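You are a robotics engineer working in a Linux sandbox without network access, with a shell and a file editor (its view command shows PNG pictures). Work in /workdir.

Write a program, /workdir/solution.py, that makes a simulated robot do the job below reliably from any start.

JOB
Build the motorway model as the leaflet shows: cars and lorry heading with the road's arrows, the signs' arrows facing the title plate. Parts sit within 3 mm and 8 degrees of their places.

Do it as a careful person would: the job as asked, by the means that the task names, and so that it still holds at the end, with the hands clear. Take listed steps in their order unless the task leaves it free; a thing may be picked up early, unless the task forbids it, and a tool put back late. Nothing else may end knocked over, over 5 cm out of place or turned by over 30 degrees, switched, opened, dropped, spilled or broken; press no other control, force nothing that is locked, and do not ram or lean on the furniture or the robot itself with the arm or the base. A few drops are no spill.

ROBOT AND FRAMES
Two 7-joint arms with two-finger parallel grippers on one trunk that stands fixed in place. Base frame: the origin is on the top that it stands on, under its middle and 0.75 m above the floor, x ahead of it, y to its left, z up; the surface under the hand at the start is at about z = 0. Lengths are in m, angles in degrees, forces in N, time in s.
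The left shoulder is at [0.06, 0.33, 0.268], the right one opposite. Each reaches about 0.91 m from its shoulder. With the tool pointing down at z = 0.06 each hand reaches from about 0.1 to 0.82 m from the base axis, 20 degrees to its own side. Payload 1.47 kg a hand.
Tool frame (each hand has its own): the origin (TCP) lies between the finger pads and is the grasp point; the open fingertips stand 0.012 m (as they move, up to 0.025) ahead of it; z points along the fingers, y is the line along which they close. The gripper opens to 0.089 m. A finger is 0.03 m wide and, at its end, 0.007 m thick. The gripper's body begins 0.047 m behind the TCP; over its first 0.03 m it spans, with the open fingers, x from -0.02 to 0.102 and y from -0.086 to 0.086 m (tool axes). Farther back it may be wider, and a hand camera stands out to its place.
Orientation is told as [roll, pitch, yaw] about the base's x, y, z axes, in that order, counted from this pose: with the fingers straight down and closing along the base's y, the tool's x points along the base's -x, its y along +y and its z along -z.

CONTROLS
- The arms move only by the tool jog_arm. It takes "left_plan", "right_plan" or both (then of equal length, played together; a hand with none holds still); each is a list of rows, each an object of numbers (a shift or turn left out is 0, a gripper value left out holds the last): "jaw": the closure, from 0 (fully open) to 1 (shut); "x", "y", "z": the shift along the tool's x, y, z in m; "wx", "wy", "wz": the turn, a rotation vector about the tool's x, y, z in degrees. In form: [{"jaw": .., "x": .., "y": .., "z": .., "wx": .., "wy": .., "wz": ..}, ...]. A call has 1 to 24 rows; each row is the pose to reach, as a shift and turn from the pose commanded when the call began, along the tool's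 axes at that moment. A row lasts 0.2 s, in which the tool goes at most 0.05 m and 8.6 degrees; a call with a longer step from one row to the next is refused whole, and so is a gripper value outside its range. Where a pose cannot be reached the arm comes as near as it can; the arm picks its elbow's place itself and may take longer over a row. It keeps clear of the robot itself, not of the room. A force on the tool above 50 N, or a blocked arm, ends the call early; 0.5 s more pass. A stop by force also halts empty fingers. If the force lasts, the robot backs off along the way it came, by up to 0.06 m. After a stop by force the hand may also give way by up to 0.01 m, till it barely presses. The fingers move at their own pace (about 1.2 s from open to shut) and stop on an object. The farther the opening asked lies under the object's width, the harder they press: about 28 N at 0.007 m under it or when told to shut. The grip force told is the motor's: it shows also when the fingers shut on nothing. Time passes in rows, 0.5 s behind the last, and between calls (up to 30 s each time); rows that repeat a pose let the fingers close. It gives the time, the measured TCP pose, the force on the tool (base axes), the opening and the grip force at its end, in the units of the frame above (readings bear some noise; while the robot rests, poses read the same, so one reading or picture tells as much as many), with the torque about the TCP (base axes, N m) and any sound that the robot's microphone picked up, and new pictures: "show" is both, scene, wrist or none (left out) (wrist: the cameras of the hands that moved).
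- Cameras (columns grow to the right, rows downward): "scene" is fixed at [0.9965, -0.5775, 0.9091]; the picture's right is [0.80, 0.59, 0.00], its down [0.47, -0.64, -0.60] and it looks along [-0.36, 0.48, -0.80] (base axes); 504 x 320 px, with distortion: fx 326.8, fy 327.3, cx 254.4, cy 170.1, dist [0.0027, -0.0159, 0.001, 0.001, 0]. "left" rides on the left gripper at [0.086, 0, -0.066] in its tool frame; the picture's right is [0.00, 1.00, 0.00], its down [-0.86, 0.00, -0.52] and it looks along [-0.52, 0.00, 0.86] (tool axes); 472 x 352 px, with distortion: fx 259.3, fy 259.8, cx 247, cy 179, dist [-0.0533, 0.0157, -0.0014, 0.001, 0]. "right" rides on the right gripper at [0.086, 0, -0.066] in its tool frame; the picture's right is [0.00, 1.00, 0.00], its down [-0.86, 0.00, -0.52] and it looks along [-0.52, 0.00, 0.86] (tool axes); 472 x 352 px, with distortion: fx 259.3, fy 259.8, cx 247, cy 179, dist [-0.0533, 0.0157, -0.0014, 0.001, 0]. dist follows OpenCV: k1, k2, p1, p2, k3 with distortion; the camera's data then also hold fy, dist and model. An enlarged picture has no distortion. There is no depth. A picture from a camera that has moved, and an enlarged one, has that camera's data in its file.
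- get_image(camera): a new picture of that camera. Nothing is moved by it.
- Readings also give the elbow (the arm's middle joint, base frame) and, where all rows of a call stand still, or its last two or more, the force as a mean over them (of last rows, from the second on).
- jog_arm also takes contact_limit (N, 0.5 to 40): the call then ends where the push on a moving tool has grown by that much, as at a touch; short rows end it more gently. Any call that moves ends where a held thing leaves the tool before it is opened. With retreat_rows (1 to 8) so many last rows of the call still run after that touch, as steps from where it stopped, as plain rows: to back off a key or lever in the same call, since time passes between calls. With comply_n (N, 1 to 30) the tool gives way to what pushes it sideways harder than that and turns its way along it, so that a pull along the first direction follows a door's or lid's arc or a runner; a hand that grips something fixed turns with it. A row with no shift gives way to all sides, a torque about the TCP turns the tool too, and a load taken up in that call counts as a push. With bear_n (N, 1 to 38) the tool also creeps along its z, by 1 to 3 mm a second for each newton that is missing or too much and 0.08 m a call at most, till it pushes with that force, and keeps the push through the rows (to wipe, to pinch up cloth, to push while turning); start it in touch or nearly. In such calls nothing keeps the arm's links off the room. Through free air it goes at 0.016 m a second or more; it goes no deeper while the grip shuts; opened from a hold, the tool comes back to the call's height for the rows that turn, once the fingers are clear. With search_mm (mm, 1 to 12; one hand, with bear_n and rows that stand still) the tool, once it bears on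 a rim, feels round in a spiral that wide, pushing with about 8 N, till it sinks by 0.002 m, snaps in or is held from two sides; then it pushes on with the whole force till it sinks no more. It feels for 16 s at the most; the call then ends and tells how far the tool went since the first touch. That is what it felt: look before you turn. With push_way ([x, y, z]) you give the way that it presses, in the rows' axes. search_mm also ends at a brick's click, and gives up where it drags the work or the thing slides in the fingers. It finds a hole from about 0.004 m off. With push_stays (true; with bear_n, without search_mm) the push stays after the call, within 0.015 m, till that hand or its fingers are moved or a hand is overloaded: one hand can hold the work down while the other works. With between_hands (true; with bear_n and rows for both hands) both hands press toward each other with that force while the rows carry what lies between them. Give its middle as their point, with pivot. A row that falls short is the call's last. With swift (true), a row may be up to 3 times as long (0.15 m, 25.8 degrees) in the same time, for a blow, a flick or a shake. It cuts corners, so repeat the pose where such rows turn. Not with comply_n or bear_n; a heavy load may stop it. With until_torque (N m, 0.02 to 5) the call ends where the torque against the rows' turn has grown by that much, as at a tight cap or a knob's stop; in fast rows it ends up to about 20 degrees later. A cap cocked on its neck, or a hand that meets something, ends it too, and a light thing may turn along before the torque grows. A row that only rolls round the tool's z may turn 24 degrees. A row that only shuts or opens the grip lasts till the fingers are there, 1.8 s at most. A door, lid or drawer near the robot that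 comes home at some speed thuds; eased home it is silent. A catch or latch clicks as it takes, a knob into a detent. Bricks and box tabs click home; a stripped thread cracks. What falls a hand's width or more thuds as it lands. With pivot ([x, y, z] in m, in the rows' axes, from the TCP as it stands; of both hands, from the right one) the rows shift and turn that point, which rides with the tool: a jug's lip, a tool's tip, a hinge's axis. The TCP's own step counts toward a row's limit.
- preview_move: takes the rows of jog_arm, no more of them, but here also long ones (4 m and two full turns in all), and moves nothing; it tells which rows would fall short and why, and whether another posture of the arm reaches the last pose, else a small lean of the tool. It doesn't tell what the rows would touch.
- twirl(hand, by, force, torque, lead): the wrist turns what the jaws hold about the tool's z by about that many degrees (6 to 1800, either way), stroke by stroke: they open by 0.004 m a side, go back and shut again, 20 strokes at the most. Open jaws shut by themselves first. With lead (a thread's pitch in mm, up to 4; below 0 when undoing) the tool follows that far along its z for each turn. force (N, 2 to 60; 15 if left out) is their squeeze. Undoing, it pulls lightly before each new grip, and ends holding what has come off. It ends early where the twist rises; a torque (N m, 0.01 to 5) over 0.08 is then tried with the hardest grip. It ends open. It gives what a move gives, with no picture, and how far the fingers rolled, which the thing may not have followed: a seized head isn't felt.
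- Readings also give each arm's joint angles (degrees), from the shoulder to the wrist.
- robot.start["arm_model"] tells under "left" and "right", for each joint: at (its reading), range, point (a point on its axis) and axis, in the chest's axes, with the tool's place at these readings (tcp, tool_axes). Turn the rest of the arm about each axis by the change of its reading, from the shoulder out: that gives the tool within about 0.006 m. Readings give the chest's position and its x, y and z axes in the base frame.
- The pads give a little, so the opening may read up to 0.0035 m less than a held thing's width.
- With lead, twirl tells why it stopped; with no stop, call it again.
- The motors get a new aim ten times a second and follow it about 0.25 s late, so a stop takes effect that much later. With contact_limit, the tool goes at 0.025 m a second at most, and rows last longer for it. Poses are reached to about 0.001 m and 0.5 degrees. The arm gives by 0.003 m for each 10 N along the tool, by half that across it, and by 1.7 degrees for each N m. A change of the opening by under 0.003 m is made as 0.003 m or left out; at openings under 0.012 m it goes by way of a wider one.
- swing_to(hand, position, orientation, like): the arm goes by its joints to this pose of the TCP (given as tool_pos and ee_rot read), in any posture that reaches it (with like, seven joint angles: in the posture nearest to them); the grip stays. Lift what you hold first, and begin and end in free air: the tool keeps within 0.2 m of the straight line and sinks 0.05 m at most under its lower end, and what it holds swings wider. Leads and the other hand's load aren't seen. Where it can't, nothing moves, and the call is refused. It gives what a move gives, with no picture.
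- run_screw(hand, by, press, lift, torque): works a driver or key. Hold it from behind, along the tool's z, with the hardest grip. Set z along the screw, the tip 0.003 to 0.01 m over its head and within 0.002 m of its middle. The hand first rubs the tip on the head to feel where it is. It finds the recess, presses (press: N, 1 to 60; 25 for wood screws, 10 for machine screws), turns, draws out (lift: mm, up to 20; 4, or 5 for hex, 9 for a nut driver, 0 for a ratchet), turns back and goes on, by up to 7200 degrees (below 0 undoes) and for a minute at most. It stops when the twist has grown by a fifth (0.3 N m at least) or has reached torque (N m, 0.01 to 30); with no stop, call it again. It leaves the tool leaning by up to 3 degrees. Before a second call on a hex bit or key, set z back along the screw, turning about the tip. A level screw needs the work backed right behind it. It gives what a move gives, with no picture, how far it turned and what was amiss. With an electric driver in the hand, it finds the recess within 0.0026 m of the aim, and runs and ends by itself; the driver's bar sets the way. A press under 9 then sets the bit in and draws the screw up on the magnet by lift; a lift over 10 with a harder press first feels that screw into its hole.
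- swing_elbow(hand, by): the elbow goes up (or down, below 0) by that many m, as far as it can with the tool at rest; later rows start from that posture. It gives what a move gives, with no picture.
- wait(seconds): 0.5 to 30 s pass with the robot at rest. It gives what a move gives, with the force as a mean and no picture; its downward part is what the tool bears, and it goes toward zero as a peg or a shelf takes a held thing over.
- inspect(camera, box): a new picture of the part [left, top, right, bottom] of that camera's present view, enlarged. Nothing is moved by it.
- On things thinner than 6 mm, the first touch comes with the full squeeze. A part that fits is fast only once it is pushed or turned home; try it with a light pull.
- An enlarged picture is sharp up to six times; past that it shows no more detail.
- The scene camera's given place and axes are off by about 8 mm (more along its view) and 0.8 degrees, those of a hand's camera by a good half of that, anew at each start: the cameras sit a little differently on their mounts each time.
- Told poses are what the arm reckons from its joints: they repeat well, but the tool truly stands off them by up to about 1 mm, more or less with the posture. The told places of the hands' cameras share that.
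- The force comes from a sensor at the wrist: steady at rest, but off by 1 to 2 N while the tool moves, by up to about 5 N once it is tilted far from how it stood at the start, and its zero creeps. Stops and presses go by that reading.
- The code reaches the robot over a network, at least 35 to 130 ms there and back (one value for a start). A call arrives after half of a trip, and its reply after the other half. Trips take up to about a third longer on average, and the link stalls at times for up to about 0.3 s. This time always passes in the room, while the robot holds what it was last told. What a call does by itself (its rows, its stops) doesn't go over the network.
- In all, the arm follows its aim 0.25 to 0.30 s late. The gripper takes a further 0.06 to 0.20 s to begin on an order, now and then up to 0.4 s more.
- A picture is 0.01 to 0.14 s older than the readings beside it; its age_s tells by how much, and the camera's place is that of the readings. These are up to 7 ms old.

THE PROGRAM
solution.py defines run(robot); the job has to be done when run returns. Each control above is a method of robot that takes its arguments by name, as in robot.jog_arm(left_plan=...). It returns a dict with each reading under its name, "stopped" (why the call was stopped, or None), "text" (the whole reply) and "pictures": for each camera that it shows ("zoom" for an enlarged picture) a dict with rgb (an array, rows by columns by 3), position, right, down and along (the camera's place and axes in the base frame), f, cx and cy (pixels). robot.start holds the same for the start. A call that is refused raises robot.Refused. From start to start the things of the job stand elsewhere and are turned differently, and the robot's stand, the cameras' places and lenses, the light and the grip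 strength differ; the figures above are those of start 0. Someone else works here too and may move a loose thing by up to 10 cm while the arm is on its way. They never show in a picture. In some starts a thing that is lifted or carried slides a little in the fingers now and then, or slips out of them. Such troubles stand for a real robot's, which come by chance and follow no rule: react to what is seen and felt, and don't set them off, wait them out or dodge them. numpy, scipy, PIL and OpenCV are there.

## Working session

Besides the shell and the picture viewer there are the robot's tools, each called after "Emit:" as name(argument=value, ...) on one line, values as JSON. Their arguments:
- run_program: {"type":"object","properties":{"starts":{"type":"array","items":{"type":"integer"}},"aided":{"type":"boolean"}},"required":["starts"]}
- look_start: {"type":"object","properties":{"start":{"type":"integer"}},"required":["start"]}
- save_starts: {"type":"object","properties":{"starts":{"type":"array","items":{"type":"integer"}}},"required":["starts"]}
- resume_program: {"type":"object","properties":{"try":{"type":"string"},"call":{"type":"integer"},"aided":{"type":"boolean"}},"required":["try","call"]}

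Start 0 reads:
t: 0.0
left_tool_pos: [0.3651, 0.1413, 0.3435]
left_ee_rot: [0.0, 0.0, 0.1]
left_ft_force: [0.0, 0.0, 0.0]
left_moment: [0.0, 0.0, 0.0]
left_grip_width: 0.0889
left_gripper_force: 0.1
left_joint angles: [44.4, -23.6, -10.0, 120.6, -4.0, 82.7, -144.2]
left_elbow: [0.016, 0.385, 0.5569]
right_tool_pos: [0.4178, -0.199, 0.3204]
right_ee_rot: [0.1, 0.0, 0.1]
right_ft_force: [0.0, 0.0, 0.0]
right_moment: [0.0, 0.0, 0.0]
right_grip_width: 0.0889
right_gripper_force: 0.0
right_joint angles: [91.3, -38.2, -52.3, 119.2, -29.3, 86.9, -132.5]
right_elbow: [0.105, -0.4851, 0.518]
chest position: [0.0, 0.0, 0.2678]
chest axes: [[1.0, 0.0004, 0.0], [-0.0004, 1.0, 0.0], [0.0, 0.0, 1.0]]
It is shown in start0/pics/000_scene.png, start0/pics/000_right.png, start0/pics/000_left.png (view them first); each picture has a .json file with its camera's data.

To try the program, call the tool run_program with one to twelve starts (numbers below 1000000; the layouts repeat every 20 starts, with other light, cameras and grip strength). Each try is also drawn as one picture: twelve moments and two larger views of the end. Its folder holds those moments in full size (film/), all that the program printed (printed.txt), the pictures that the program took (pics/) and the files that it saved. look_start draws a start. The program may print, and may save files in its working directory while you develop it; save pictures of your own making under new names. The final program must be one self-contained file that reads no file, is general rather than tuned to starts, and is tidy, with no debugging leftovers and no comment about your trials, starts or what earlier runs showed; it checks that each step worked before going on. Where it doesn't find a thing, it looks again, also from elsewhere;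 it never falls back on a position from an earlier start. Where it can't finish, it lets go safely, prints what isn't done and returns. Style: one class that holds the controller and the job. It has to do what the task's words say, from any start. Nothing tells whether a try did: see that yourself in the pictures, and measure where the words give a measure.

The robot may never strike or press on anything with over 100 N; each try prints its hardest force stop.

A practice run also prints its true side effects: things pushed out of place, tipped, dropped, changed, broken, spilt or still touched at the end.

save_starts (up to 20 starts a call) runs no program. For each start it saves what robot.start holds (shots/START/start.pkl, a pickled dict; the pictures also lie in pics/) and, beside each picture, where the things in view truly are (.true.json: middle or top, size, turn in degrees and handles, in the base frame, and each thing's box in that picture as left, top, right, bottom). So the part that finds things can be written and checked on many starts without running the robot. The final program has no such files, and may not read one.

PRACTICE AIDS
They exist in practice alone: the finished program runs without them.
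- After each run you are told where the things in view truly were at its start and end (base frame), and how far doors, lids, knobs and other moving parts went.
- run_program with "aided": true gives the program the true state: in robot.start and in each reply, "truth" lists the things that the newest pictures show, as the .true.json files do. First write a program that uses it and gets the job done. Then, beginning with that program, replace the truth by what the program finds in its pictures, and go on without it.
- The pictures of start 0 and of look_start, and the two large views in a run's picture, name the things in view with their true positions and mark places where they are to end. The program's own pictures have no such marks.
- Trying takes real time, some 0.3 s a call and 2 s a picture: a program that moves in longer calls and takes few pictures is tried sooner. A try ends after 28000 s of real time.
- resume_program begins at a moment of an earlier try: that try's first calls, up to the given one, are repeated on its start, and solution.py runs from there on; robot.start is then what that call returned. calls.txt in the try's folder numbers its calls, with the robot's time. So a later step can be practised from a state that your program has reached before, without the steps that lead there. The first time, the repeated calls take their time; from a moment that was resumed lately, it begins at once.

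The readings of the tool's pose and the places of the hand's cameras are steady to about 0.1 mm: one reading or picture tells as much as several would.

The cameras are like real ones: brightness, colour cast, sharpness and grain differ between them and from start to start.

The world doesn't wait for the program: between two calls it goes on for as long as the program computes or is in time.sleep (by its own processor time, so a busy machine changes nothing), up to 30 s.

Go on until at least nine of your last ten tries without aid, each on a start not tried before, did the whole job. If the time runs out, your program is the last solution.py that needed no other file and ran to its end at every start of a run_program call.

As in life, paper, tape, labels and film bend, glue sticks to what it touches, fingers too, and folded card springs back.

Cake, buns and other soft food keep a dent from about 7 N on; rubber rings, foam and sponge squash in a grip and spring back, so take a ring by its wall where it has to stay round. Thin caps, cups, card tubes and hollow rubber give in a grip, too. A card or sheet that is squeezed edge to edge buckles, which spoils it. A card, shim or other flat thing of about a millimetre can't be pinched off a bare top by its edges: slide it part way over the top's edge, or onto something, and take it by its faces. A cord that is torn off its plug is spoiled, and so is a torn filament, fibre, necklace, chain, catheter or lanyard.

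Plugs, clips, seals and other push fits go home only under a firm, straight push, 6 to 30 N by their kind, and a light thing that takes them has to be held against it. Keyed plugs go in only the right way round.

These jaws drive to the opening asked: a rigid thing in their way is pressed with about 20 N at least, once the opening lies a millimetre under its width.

```bash
cd /workdir; ls -laR . | head -50; cat start0/pics/*.json; nproc; free -g; python3 -V
```

```text
.:
total 16
drwxr-xr-x  4 agent agent 4096 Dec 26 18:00 .
drwxr-xr-x 22 root  root  4096 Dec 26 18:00 ..
drwxr-xr-x  2 agent agent 4096 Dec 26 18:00 pics
drwxr-xr-x  3 agent agent 4096 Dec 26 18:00 start0

./pics:
total 8
drwxr-xr-x 2 agent agent 4096 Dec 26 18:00 .
drwxr-xr-x 4 agent agent 4096 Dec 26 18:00 ..

./start0:
total 12
drwxr-xr-x 3 agent agent 4096 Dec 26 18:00 .
drwxr-xr-x 4 agent agent 4096 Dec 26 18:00 ..
drwxr-xr-x 2 agent agent 4096 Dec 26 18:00 pics

./start0/pics:
total 740
drwxr-xr-x 2 agent agent   4096 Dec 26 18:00 .
drwxr-xr-x 3 agent agent   4096 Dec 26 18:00 ..
-rw-r--r-- 1 agent agent    271 Jan  1  1970 000_left.json
-rw-r--r-- 1 agent agent 220911 Jan  1  1970 000_left.png
-rw-r--r-- 1 agent agent    273 Jan  1  1970 000_right.json
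-rw-r--r-- 1 agent agent 258634 Jan  1  1970 000_right.png
-rw-r--r-- 1 agent agent    271 Jan  1  1970 000_scene.json
-rw-r--r-- 1 agent agent 249989 Jan  1  1970 000_scene.png
{"position": [0.2792, 0.1413, 0.409], "right": [0.0007, 1.0, 0.0009], "down": [0.8559, -0.001, 0.5172], "along": [0.5172, 0.0003, -0.8559], "f": 259.3, "cx": 247.0, "cy": 179.0, "fy": 259.8, "dist": [-0.0533, 0.0157, -0.0014, 0.001, 0], "model": "radial", "age_s": 0.071}{"position": [0.331, -0.1993, 0.3878], "right": [0.0001, 1.0, 0.0021], "down": [0.8555, -0.0012, 0.5178], "along": [0.5178, 0.0018, -0.8555], "f": 259.3, "cx": 247.0, "cy": 179.0, "fy": 259.8, "dist": [-0.0533, 0.0157, -0.0014, 0.001, 0], "model": "radial", "age_s": 0.098}{"position": [0.9965, -0.5775, 0.9091], "right": [0.8048, 0.5935, 0.0], "down": [0.4742, -0.643, -0.6014], "along": [-0.357, 0.484, -0.7989], "f": 326.8, "cx": 254.4, "cy": 170.1, "fy": 327.3, "dist": [0.0027, -0.0159, 0.001, 0.001, 0], "model": "radial", "age_s": 0.076}2
               total        used        free      shared  buff/cache   available
Mem:               3           0           3           0           0           3
Swap:              0           0           0
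Python 3.13.15
```

View /workdir/start0/pics/000_scene.png

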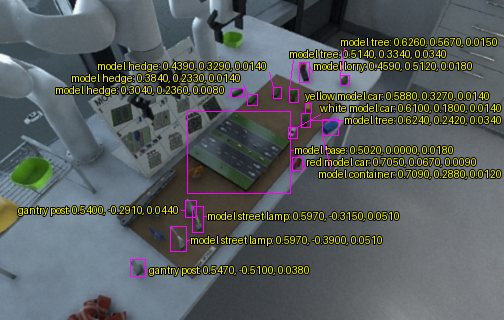

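View /workdir/start0/pics/000_right.png

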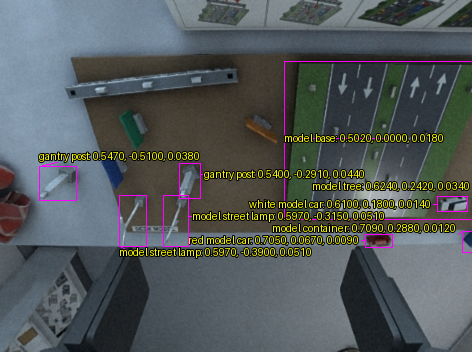

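View /workdir/start0/pics/000_left.png

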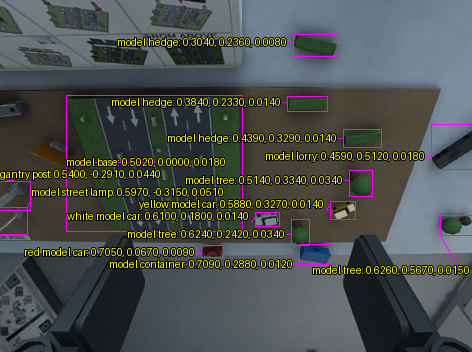

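Emit:
save_starts(starts=[0,1,2,3,4,5,6,7,8,9,10,11,12,13,14,15,16,17,18,19])

```text
shots/0: start.pkl, pics/000_scene.true.json, pics/000_right.true.json, pics/000_left.true.json
shots/1: start.pkl, pics/000_scene.true.json, pics/000_right.true.json, pics/000_left.true.json
shots/2: start.pkl, pics/000_scene.true.json, pics/000_right.true.json, pics/000_left.true.json
shots/3: start.pkl, pics/000_scene.true.json, pics/000_right.true.json, pics/000_left.true.json
shots/4: start.pkl, pics/000_scene.true.json, pics/000_right.true.json, pics/000_left.true.json
shots/5: start.pkl, pics/000_scene.true.json, pics/000_right.true.json, pics/000_left.true.json
shots/6: start.pkl, pics/000_scene.true.json, pics/000_right.true.json, pics/000_left.true.json
shots/7: start.pkl, pics/000_scene.true.json, pics/000_right.true.json, pics/000_left.true.json
shots/8: start.pkl, pics/000_scene.true.json, pics/000_right.true.json, pics/000_left.true.json
shots/9: start.pkl, pics/000_scene.true.json, pics/000_right.true.json, pics/000_left.true.json
shots/10: start.pkl, pics/000_scene.true.json, pics/000_right.true.json, pics/000_left.true.json
shots/11: start.pkl, pics/000_scene.true.json, pics/000_right.true.json, pics/000_left.true.json
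shots/12: start.pkl, pics/000_scene.true.json, pics/000_right.true.json, pics/000_left.true.json
shots/13: start.pkl, pics/000_scene.true.json, pics/000_right.true.json, pics/000_left.true.json
shots/14: start.pkl, pics/000_scene.true.json, pics/000_right.true.json, pics/000_left.true.json
shots/15: start.pkl, pics/000_scene.true.json, pics/000_right.true.json, pics/000_left.true.json
shots/16: start.pkl, pics/000_scene.true.json, pics/000_right.true.json, pics/000_left.true.json
shots/17: start.pkl, pics/000_scene.true.json, pics/000_right.true.json, pics/000_left.true.json
shots/18: start.pkl, pics/000_scene.true.json, pics/000_right.true.json, pics/000_left.true.json
shots/19: start.pkl, pics/000_scene.true.json, pics/000_right.true.json, pics/000_left.true.json
```

Emit:
look_start(start=1)

```text
t: 0.0
left_tool_pos: [0.4422, 0.1361, 0.2523]
left_ee_rot: [0.0, 0.0, 0.0]
left_ft_force: [0.0, 0.0, 0.0]
left_moment: [0.0, 0.0, 0.0]
left_grip_width: 0.089
left_gripper_force: 0.1
left_joint angles: [46.3, -9.1, -18.3, 122.3, -3.1, 66.4, -150.5]
left_elbow: [0.0741, 0.3391, 0.5649]
right_tool_pos: [0.3642, -0.1434, 0.3269]
right_ee_rot: [0.0, -0.2, -0.1]
right_ft_force: [0.0, 0.0, 0.0]
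right_moment: [0.0, 0.0, 0.0]
right_grip_width: 0.089
right_gripper_force: 0.0
right_joint angles: [58.7, -26.0, -21.4, 123.8, -9.5, 80.6, -139.1]
right_elbow: [0.0322, -0.412, 0.5531]
chest position: [0.0001, -0.0001, 0.2679]
chest axes: [[1.0, 0.0, 0.0], [0.0, 1.0, 0.0], [0.0, 0.0, 1.0]]
pictures: runs/002_start1/pics/000_scene.png, runs/002_start1/pics/000_right.png, runs/002_start1/pics/000_left.png
```

```bash
cd /workdir; ls -R shots/0 runs; python3 -c "
import json
for c in ['scene','left','right']:
    d=json.load(open(f'shots/0/pics/000_{c}.true.json'))
    print(c, type(d))
    for t in (d if isinstance(d,list) else d.items()): print('  ',t)
import pickle
s=pickle.load(open('shots/0/start.pkl','rb'))
for k,v in s.items():
    if k!='pictures': print(k, v)
print({k:{a:(b if a!='rgb' else b.shape) for a,b in v.items()} for k,v in s['pictures'].items()})
"
```

```text
runs:
002_start1

runs/002_start1:
pics

runs/002_start1/pics:
000_left.json
000_left.png
000_right.json
000_right.png
000_scene.json
000_scene.png

shots/0:
pics
start.pkl

shots/0/pics:
000_left.json
000_left.png
000_left.true.json
000_right.json
000_right.png
000_right.true.json
000_scene.json
000_scene.png
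000_scene.true.json
scene <class 'dict'>
   ('time_s', 0.0)
   ('things', [{'name': 'model base', 'centre': [0.502, 0.0, 0.018], 'size': [0.26, 0.26, 0.024], 'yaw': 90.0, 'tilt': 0, 'foot_top_z': [0.006, 0.03], 'box': [187, 111, 290, 193]}, {'name': 'model hedge', 'centre': [0.304, 0.236, 0.008], 'size': [0.016, 0.056, 0.016], 'yaw': 168.0, 'tilt': 0, 'foot_top_z': [0.0, 0.016], 'box': [231, 88, 243, 97]}, {'name': 'model hedge', 'centre': [0.384, 0.233, 0.014], 'size': [0.016, 0.056, 0.016], 'yaw': -176.0, 'tilt': 0, 'foot_top_z': [0.006, 0.022], 'box': [247, 94, 257, 105]}, {'name': 'model hedge', 'centre': [0.439, 0.329, 0.014], 'size': [0.016, 0.056, 0.016], 'yaw': -170.0, 'tilt': 0, 'foot_top_z': [0.006, 0.022], 'box': [273, 87, 281, 98]}, {'name': 'white model car', 'centre': [0.61, 0.18, 0.014], 'size': [0.018, 0.044, 0.017], 'yaw': -168.0, 'tilt': 0, 'foot_top_z': [0.006, 0.023], 'box': [288, 127, 297, 138]}, {'name': 'yellow model car', 'centre': [0.588, 0.327, 0.014], 'size': [0.018, 0.044, 0.017], 'yaw': 30.0, 'tilt': 0, 'foot_top_z': [0.006, 0.023], 'box': [305, 103, 311, 113]}, {'name': 'red model car', 'centre': [0.705, 0.067, 0.009], 'size': [0.018, 0.044, 0.017], 'yaw': 14.0, 'tilt': 90, 'foot_top_z': [0.0, 0.018], 'box': [292, 157, 302, 170]}, {'name': 'model lorry', 'centre': [0.459, 0.512, 0.018], 'size': [0.024, 0.092, 0.036], 'yaw': 44.0, 'tilt': 0, 'foot_top_z': [0.0, 0.036], 'box': [299, 62, 309, 82]}, {'name': 'model container', 'centre': [0.709, 0.288, 0.012], 'size': [0.023, 0.061, 0.026], 'yaw': -44.0, 'tilt': 90, 'foot_top_z': [0.0, 0.023], 'box': [322, 119, 338, 135]}, {'name': 'model tree', 'centre': [0.514, 0.334, 0.034], 'size': [0.033, 0.033, 0.056], 'yaw': -160.0, 'tilt': 0, 'foot_top_z': [0.006, 0.062], 'box': [289, 89, 298, 102]}, {'name':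 'model tree', 'centre': [0.624, 0.242, 0.034], 'size': [0.033, 0.033, 0.056], 'yaw': 134.0, 'tilt': 0, 'foot_top_z': [0.006, 0.062], 'box': [301, 113, 310, 127]}, {'name': 'model tree', 'centre': [0.626, 0.567, 0.015], 'size': [0.033, 0.033, 0.056], 'yaw': -168.0, 'tilt': 79, 'foot_top_z': [-0.009, 0.039], 'box': [340, 75, 349, 85]}, {'name': 'gantry post', 'centre': [0.547, -0.51, 0.038], 'size': [0.022, 0.022, 0.075], 'yaw': -109.0, 'tilt': 0, 'foot_top_z': [0.0, 0.075], 'box': [130, 259, 145, 276]}, {'name': 'model street lamp', 'centre': [0.597, -0.315, 0.051], 'size': [0.058, 0.015, 0.091], 'yaw': 151.0, 'tilt': 0, 'foot_top_z': [0.006, 0.097], 'box': [192, 206, 203, 232]}, {'name': 'gantry post', 'centre': [0.54, -0.291, 0.044], 'size': [0.022, 0.022, 0.075], 'yaw': -70.0, 'tilt': 0, 'foot_top_z': [0.006, 0.081], 'box': [185, 200, 196, 217]}, {'name': 'model street lamp', 'centre': [0.597, -0.39, 0.051], 'size': [0.058, 0.015, 0.091], 'yaw': 169.0, 'tilt': 0, 'foot_top_z': [0.006, 0.097], 'box': [170, 226, 186, 251]}])
left <class 'dict'>
   ('time_s', 0.0)
   ('things', [{'name': 'model base', 'centre': [0.502, 0.0, 0.018], 'size': [0.26, 0.26, 0.024], 'yaw': 90.0, 'tilt': 0, 'foot_top_z': [0.006, 0.03], 'box': [66, 95, 242, 231]}, {'name': 'model hedge', 'centre': [0.304, 0.236, 0.008], 'size': [0.016, 0.056, 0.016], 'yaw': 168.0, 'tilt': 0, 'foot_top_z': [0.0, 0.016], 'box': [293, 34, 337, 56]}, {'name': 'model hedge', 'centre': [0.384, 0.233, 0.014], 'size': [0.016, 0.056, 0.016], 'yaw': -176.0, 'tilt': 0, 'foot_top_z': [0.006, 0.022], 'box': [287, 96, 327, 111]}, {'name': 'model hedge', 'centre': [0.439, 0.329, 0.014], 'size': [0.016, 0.056, 0.016], 'yaw': -170.0, 'tilt': 0, 'foot_top_z': [0.006, 0.022], 'box': [343, 129, 381, 147]}, {'name': 'white model car',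 'centre': [0.61, 0.18, 0.014], 'size': [0.018, 0.044, 0.017], 'yaw': -168.0, 'tilt': 0, 'foot_top_z': [0.006, 0.023], 'box': [255, 212, 279, 226]}, {'name': 'yellow model car', 'centre': [0.588, 0.327, 0.014], 'size': [0.018, 0.044, 0.017], 'yaw': 30.0, 'tilt': 0, 'foot_top_z': [0.006, 0.023], 'box': [330, 201, 355, 219]}, {'name': 'red model car', 'centre': [0.705, 0.067, 0.009], 'size': [0.018, 0.044, 0.017], 'yaw': 14.0, 'tilt': 90, 'foot_top_z': [0.0, 0.018], 'box': [201, 245, 223, 257]}, {'name': 'model lorry', 'centre': [0.459, 0.512, 0.018], 'size': [0.024, 0.092, 0.036], 'yaw': 44.0, 'tilt': 0, 'foot_top_z': [0.0, 0.036], 'box': [431, 124, 499, 169]}, {'name': 'model container', 'centre': [0.709, 0.288, 0.012], 'size': [0.023, 0.061, 0.026], 'yaw': -44.0, 'tilt': 90, 'foot_top_z': [0.0, 0.023], 'box': [299, 244, 331, 264]}, {'name': 'model tree', 'centre': [0.514, 0.334, 0.034], 'size': [0.033, 0.033, 0.056], 'yaw': -160.0, 'tilt': 0, 'foot_top_z': [0.006, 0.062], 'box': [349, 170, 372, 196]}, {'name': 'model tree', 'centre': [0.624, 0.242, 0.034], 'size': [0.033, 0.033, 0.056], 'yaw': 134.0, 'tilt': 0, 'foot_top_z': [0.006, 0.062], 'box': [291, 219, 309, 245]}, {'name': 'model tree', 'centre': [0.626, 0.567, 0.015], 'size': [0.033, 0.033, 0.056], 'yaw': -168.0, 'tilt': 79, 'foot_top_z': [-0.009, 0.039], 'box': [440, 215, 472, 235]}, {'name': 'gantry post', 'centre': [0.547, -0.51, 0.038], 'size': [0.022, 0.022, 0.075], 'yaw': -109.0, 'tilt': 0, 'foot_top_z': [0.0, 0.075]}, {'name': 'model street lamp', 'centre': [0.597, -0.315, 0.051], 'size': [0.058, 0.015, 0.091], 'yaw': 151.0, 'tilt': 0, 'foot_top_z': [0.006, 0.097], 'box': [-3, 207, 27, 234]}, {'name': 'gantry post', 'centre': [0.54, -0.291, 0.044], 'size': [0.022, 0.022, 0.075], 'yaw': -70.0, 'tilt': 0, 'foot_top_z':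 [0.006, 0.081], 'box': [-3, 181, 30, 210]}, {'name': 'model street lamp', 'centre': [0.597, -0.39, 0.051], 'size': [0.058, 0.015, 0.091], 'yaw': 169.0, 'tilt': 0, 'foot_top_z': [0.006, 0.097]}])
right <class 'dict'>
   ('time_s', 0.0)
   ('things', [{'name': 'model base', 'centre': [0.502, 0.0, 0.018], 'size': [0.26, 0.26, 0.024], 'yaw': 90.0, 'tilt': 0, 'foot_top_z': [0.006, 0.03], 'box': [284, 61, 492, 219]}, {'name': 'model hedge', 'centre': [0.304, 0.236, 0.008], 'size': [0.016, 0.056, 0.016], 'yaw': 168.0, 'tilt': 0, 'foot_top_z': [0.0, 0.016]}, {'name': 'model hedge', 'centre': [0.384, 0.233, 0.014], 'size': [0.016, 0.056, 0.016], 'yaw': -176.0, 'tilt': 0, 'foot_top_z': [0.006, 0.022]}, {'name': 'model hedge', 'centre': [0.439, 0.329, 0.014], 'size': [0.016, 0.056, 0.016], 'yaw': -170.0, 'tilt': 0, 'foot_top_z': [0.006, 0.022]}, {'name': 'white model car', 'centre': [0.61, 0.18, 0.014], 'size': [0.018, 0.044, 0.017], 'yaw': -168.0, 'tilt': 0, 'foot_top_z': [0.006, 0.023], 'box': [437, 196, 467, 211]}, {'name': 'yellow model car', 'centre': [0.588, 0.327, 0.014], 'size': [0.018, 0.044, 0.017], 'yaw': 30.0, 'tilt': 0, 'foot_top_z': [0.006, 0.023]}, {'name': 'red model car', 'centre': [0.705, 0.067, 0.009], 'size': [0.018, 0.044, 0.017], 'yaw': 14.0, 'tilt': 90, 'foot_top_z': [0.0, 0.018], 'box': [365, 234, 392, 247]}, {'name': 'model lorry', 'centre': [0.459, 0.512, 0.018], 'size': [0.024, 0.092, 0.036], 'yaw': 44.0, 'tilt': 0, 'foot_top_z': [0.0, 0.036]}, {'name': 'model container', 'centre': [0.709, 0.288, 0.012], 'size': [0.023, 0.061, 0.026], 'yaw': -44.0, 'tilt': 90, 'foot_top_z': [0.0, 0.023], 'box': [462, 231, 499, 252]}, {'name': 'model tree', 'centre': [0.514, 0.334, 0.034], 'size': [0.033, 0.033, 0.056], 'yaw': -160.0, 'tilt': 0, 'foot_top_z': [0.006, 0.062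]}, {'name': 'model tree', 'centre': [0.624, 0.242, 0.034], 'size': [0.033, 0.033, 0.056], 'yaw': 134.0, 'tilt': 0, 'foot_top_z': [0.006, 0.062], 'box': [473, 203, 499, 231]}, {'name': 'model tree', 'centre': [0.626, 0.567, 0.015], 'size': [0.033, 0.033, 0.056], 'yaw': -168.0, 'tilt': 79, 'foot_top_z': [-0.009, 0.039]}, {'name': 'gantry post', 'centre': [0.547, -0.51, 0.038], 'size': [0.022, 0.022, 0.075], 'yaw': -109.0, 'tilt': 0, 'foot_top_z': [0.0, 0.075], 'box': [39, 166, 76, 200]}, {'name': 'model street lamp', 'centre': [0.597, -0.315, 0.051], 'size': [0.058, 0.015, 0.091], 'yaw': 151.0, 'tilt': 0, 'foot_top_z': [0.006, 0.097], 'box': [163, 195, 188, 246]}, {'name': 'gantry post', 'centre': [0.54, -0.291, 0.044], 'size': [0.022, 0.022, 0.075], 'yaw': -70.0, 'tilt': 0, 'foot_top_z': [0.006, 0.081], 'box': [179, 163, 200, 198]}, {'name': 'model street lamp', 'centre': [0.597, -0.39, 0.051], 'size': [0.058, 0.015, 0.091], 'yaw': 169.0, 'tilt': 0, 'foot_top_z': [0.006, 0.097], 'box': [119, 195, 146, 246]}])
stopped None
text t: 0.0
left_tool_pos: [0.3651, 0.1413, 0.3435]
left_ee_rot: [0.0, 0.0, 0.1]
left_ft_force: [0.0, 0.0, 0.0]
left_moment: [0.0, 0.0, 0.0]
left_grip_width: 0.0889
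left_gripper_force: 0.1
left_joint angles: [44.4, -23.6, -10.0, 120.6, -4.0, 82.7, -144.2]
left_elbow: [0.016, 0.385, 0.5569]
right_tool_pos: [0.4178, -0.199, 0.3204]
right_ee_rot: [0.1, 0.0, 0.1]
right_ft_force: [0.0, 0.0, 0.0]
right_moment: [0.0, 0.0, 0.0]
right_grip_width: 0.0889
right_gripper_force: 0.0
right_joint angles: [91.3, -38.2, -52.3, 119.2, -29.3, 86.9, -132.5]
right_elbow: [0.105, -0.4851, 0.518]
chest position: [0.0, 0.0, 0.2678]
chest axes: [[1.0, 0.0004, 0.0], [-0.0004, 1.0, 0.0], [0.0, 0.0, 1.0]]
t 0.0
left_tool_pos [0.3651, 0.1413, 0.3435]
left_ee_rot [0.0, 0.0, 0.1]
left_ft_force [0.0, 0.0, 0.0]
left_moment [0.0, 0.0, 0.0]
left_grip_width 0.0889
left_gripper_force 0.1
left_joint angles [44.4, -23.6, -10.0, 120.6, -4.0, 82.7, -144.2]
left_elbow [0.016, 0.385, 0.5569]
right_tool_pos [0.4178, -0.199, 0.3204]
right_ee_rot [0.1, 0.0, 0.1]
right_ft_force [0.0, 0.0, 0.0]
right_moment [0.0, 0.0, 0.0]
right_grip_width 0.0889
right_gripper_force 0.0
right_joint angles [91.3, -38.2, -52.3, 119.2, -29.3, 86.9, -132.5]
right_elbow [0.105, -0.4851, 0.518]
chest position [0.0, 0.0, 0.2678]
chest axes [[1.0, 0.0004, 0.0], [-0.0004, 1.0, 0.0], [0.0, 0.0, 1.0]]
arm_model {'left': {'at': [44.42, -23.55, -10.02, 120.59, -4.01, 82.68, -144.23], 'range': [[-175.0, 175.0], [-116.0, 118.0], [-175.0, 175.0], [-3.0, 181.0], [-175.0, 175.0], [-95.0, 178.0], [-175.0, 175.0]], 'point': [[0.06, 0.33, 0.0], [0.06, 0.33, 0.0], [-0.0236, 0.4119, 0.2686], [0.0166, 0.3853, 0.2893], [0.3036, 0.1856, 0.3222], [0.3036, 0.1856, 0.3222], [0.3652, 0.1412, 0.2252]], 'axis': [[0.0, 0.0, -1.0], [0.6999, 0.7142, 0.0], [0.2854, -0.2797, -0.9167], [0.5753, 0.815, -0.0695], [-0.8051, 0.5792, 0.1277], [0.584, 0.8118, -0.0001], [0.0003, -0.0001, 1.0]], 'slides': [False, False, False, False, False, False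, False], 'tcp': [0.3652, 0.1412, 0.0754], 'tool_axes': [[-1.0, -0.0007, 0.0003], [-0.0007, 1.0, 0.0001], [-0.0003, 0.0001, -1.0]]}, 'right': {'at': [91.33, -38.24, -52.31, 119.24, -29.34, 86.86, -132.5], 'range': [[-175.0, 175.0], [-116.0, 118.0], [-175.0, 175.0], [-3.0, 181.0], [-175.0, 175.0], [-95.0, 178.0], [-175.0, 175.0]], 'point': [[0.06, -0.33, 0.0], [0.06, -0.33, 0.0], [0.0642, -0.5113, 0.2302], [0.1052, -0.4851, 0.25], [0.3664, -0.2557, 0.2992], [0.3664, -0.2557, 0.2992], [0.4177, -0.1994, 0.2023]], 'axis': [[0.0, 0.0, 1.0], [-0.9997, -0.0232, 0.0], [0.0143, -0.6188, 0.7854], [-0.6256, 0.6072, 0.4898], [0.6736, 0.7372, -0.0534], [-0.7382, 0.6746, 0.0005], [0.0005, 0.0013, -1.0]], 'slides': [False, False, False, False, False, False, False], 'tcp': [0.4177, -0.1992, 0.0525], 'tool_axes': [[-1.0, -0.0013, -0.0005], [-0.0013, 1.0, 0.0013], [0.0005, 0.0013, -1.0]]}}
{'scene': {'position': array([ 0.9965, -0.5775,  0.9091]), 'right': array([0.8048, 0.5935, 0.    ]), 'down': array([ 0.4742, -0.643 , -0.6014]), 'along': array([-0.357 ,  0.484 , -0.7989]), 'f': 326.8, 'cx': 254.4, 'cy': 170.1, 'fy': 327.3, 'dist': array([ 0.0027, -0.0159,  0.001 ,  0.001 ,  0.    ]), 'model': 'radial', 'age_s': 0.076, 'rgb': (320, 504, 3)}, 'right': {'position': array([ 0.331 , -0.1993,  0.3878]), 'right': array([1.0e-04, 1.0e+00, 2.1e-03]), 'down': array([ 0.8555, -0.0012,  0.5178]), 'along': array([ 0.5178,  0.0018, -0.8555]), 'f': 259.3, 'cx': 247.0, 'cy': 179.0, 'fy': 259.8, 'dist': array([-0.0533,  0.0157, -0.0014,  0.001 ,  0.    ]), 'model': 'radial', 'age_s': 0.098, 'rgb': (352, 472, 3)}, 'left': {'position': array([0.2792, 0.1413, 0.409 ]), 'right': array([7.e-04, 1.e+00, 9.e-04]), 'down': array([ 0.8559, -0.001 ,  0.5172]), 'along': array([ 5.172e-01,  3.000e-04, -8.559e-01]),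 'f': 259.3, 'cx': 247.0, 'cy': 179.0, 'fy': 259.8, 'dist': array([-0.0533,  0.0157, -0.0014,  0.001 ,  0.    ]), 'model': 'radial', 'age_s': 0.071, 'rgb': (352, 472, 3)}}
```

View /workdir/runs/002_start1/pics/000_scene.png

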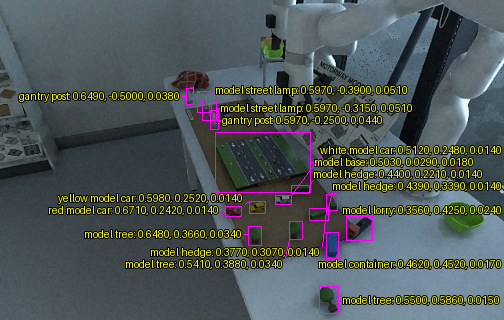

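```bash
cd /workdir; mkdir -p v; cat > mont.py <<'E'
import sys,pickle,cv2,numpy as np
def load(s): return pickle.load(open(f'shots/{s}/start.pkl','rb'))
def show(name,ims,cols,scale=1,gain=1.0):
    h=max(i.shape[0] for i in ims); w=max(i.shape[1] for i in ims)
    rows=(len(ims)+cols-1)//cols
    M=np.zeros((rows*h,cols*w,3),np.uint8)
    for k,i in enumerate(ims):
        M[k//cols*h:k//cols*h+i.shape[0],k%cols*w:k%cols*w+i.shape[1]]=i
    M=np.clip(M*float(gain),0,255).astype(np.uint8)
    if scale!=1: M=cv2.resize(M,None,fx=scale,fy=scale,interpolation=cv2.INTER_CUBIC if scale>1 else cv2.INTER_AREA)
    cv2.imwrite('v/'+name+'.png',M[...,::-1])
E
python3 -c "
from mont import *
s=load(0)
show('a',[s['pictures'][c]['rgb'] for c in ['right','left']],2,2,1.5)
show('b',[load(k)['pictures']['scene']['rgb'] for k in range(12)],3,1.2,1.4)
"
```

```text
(no output)
```

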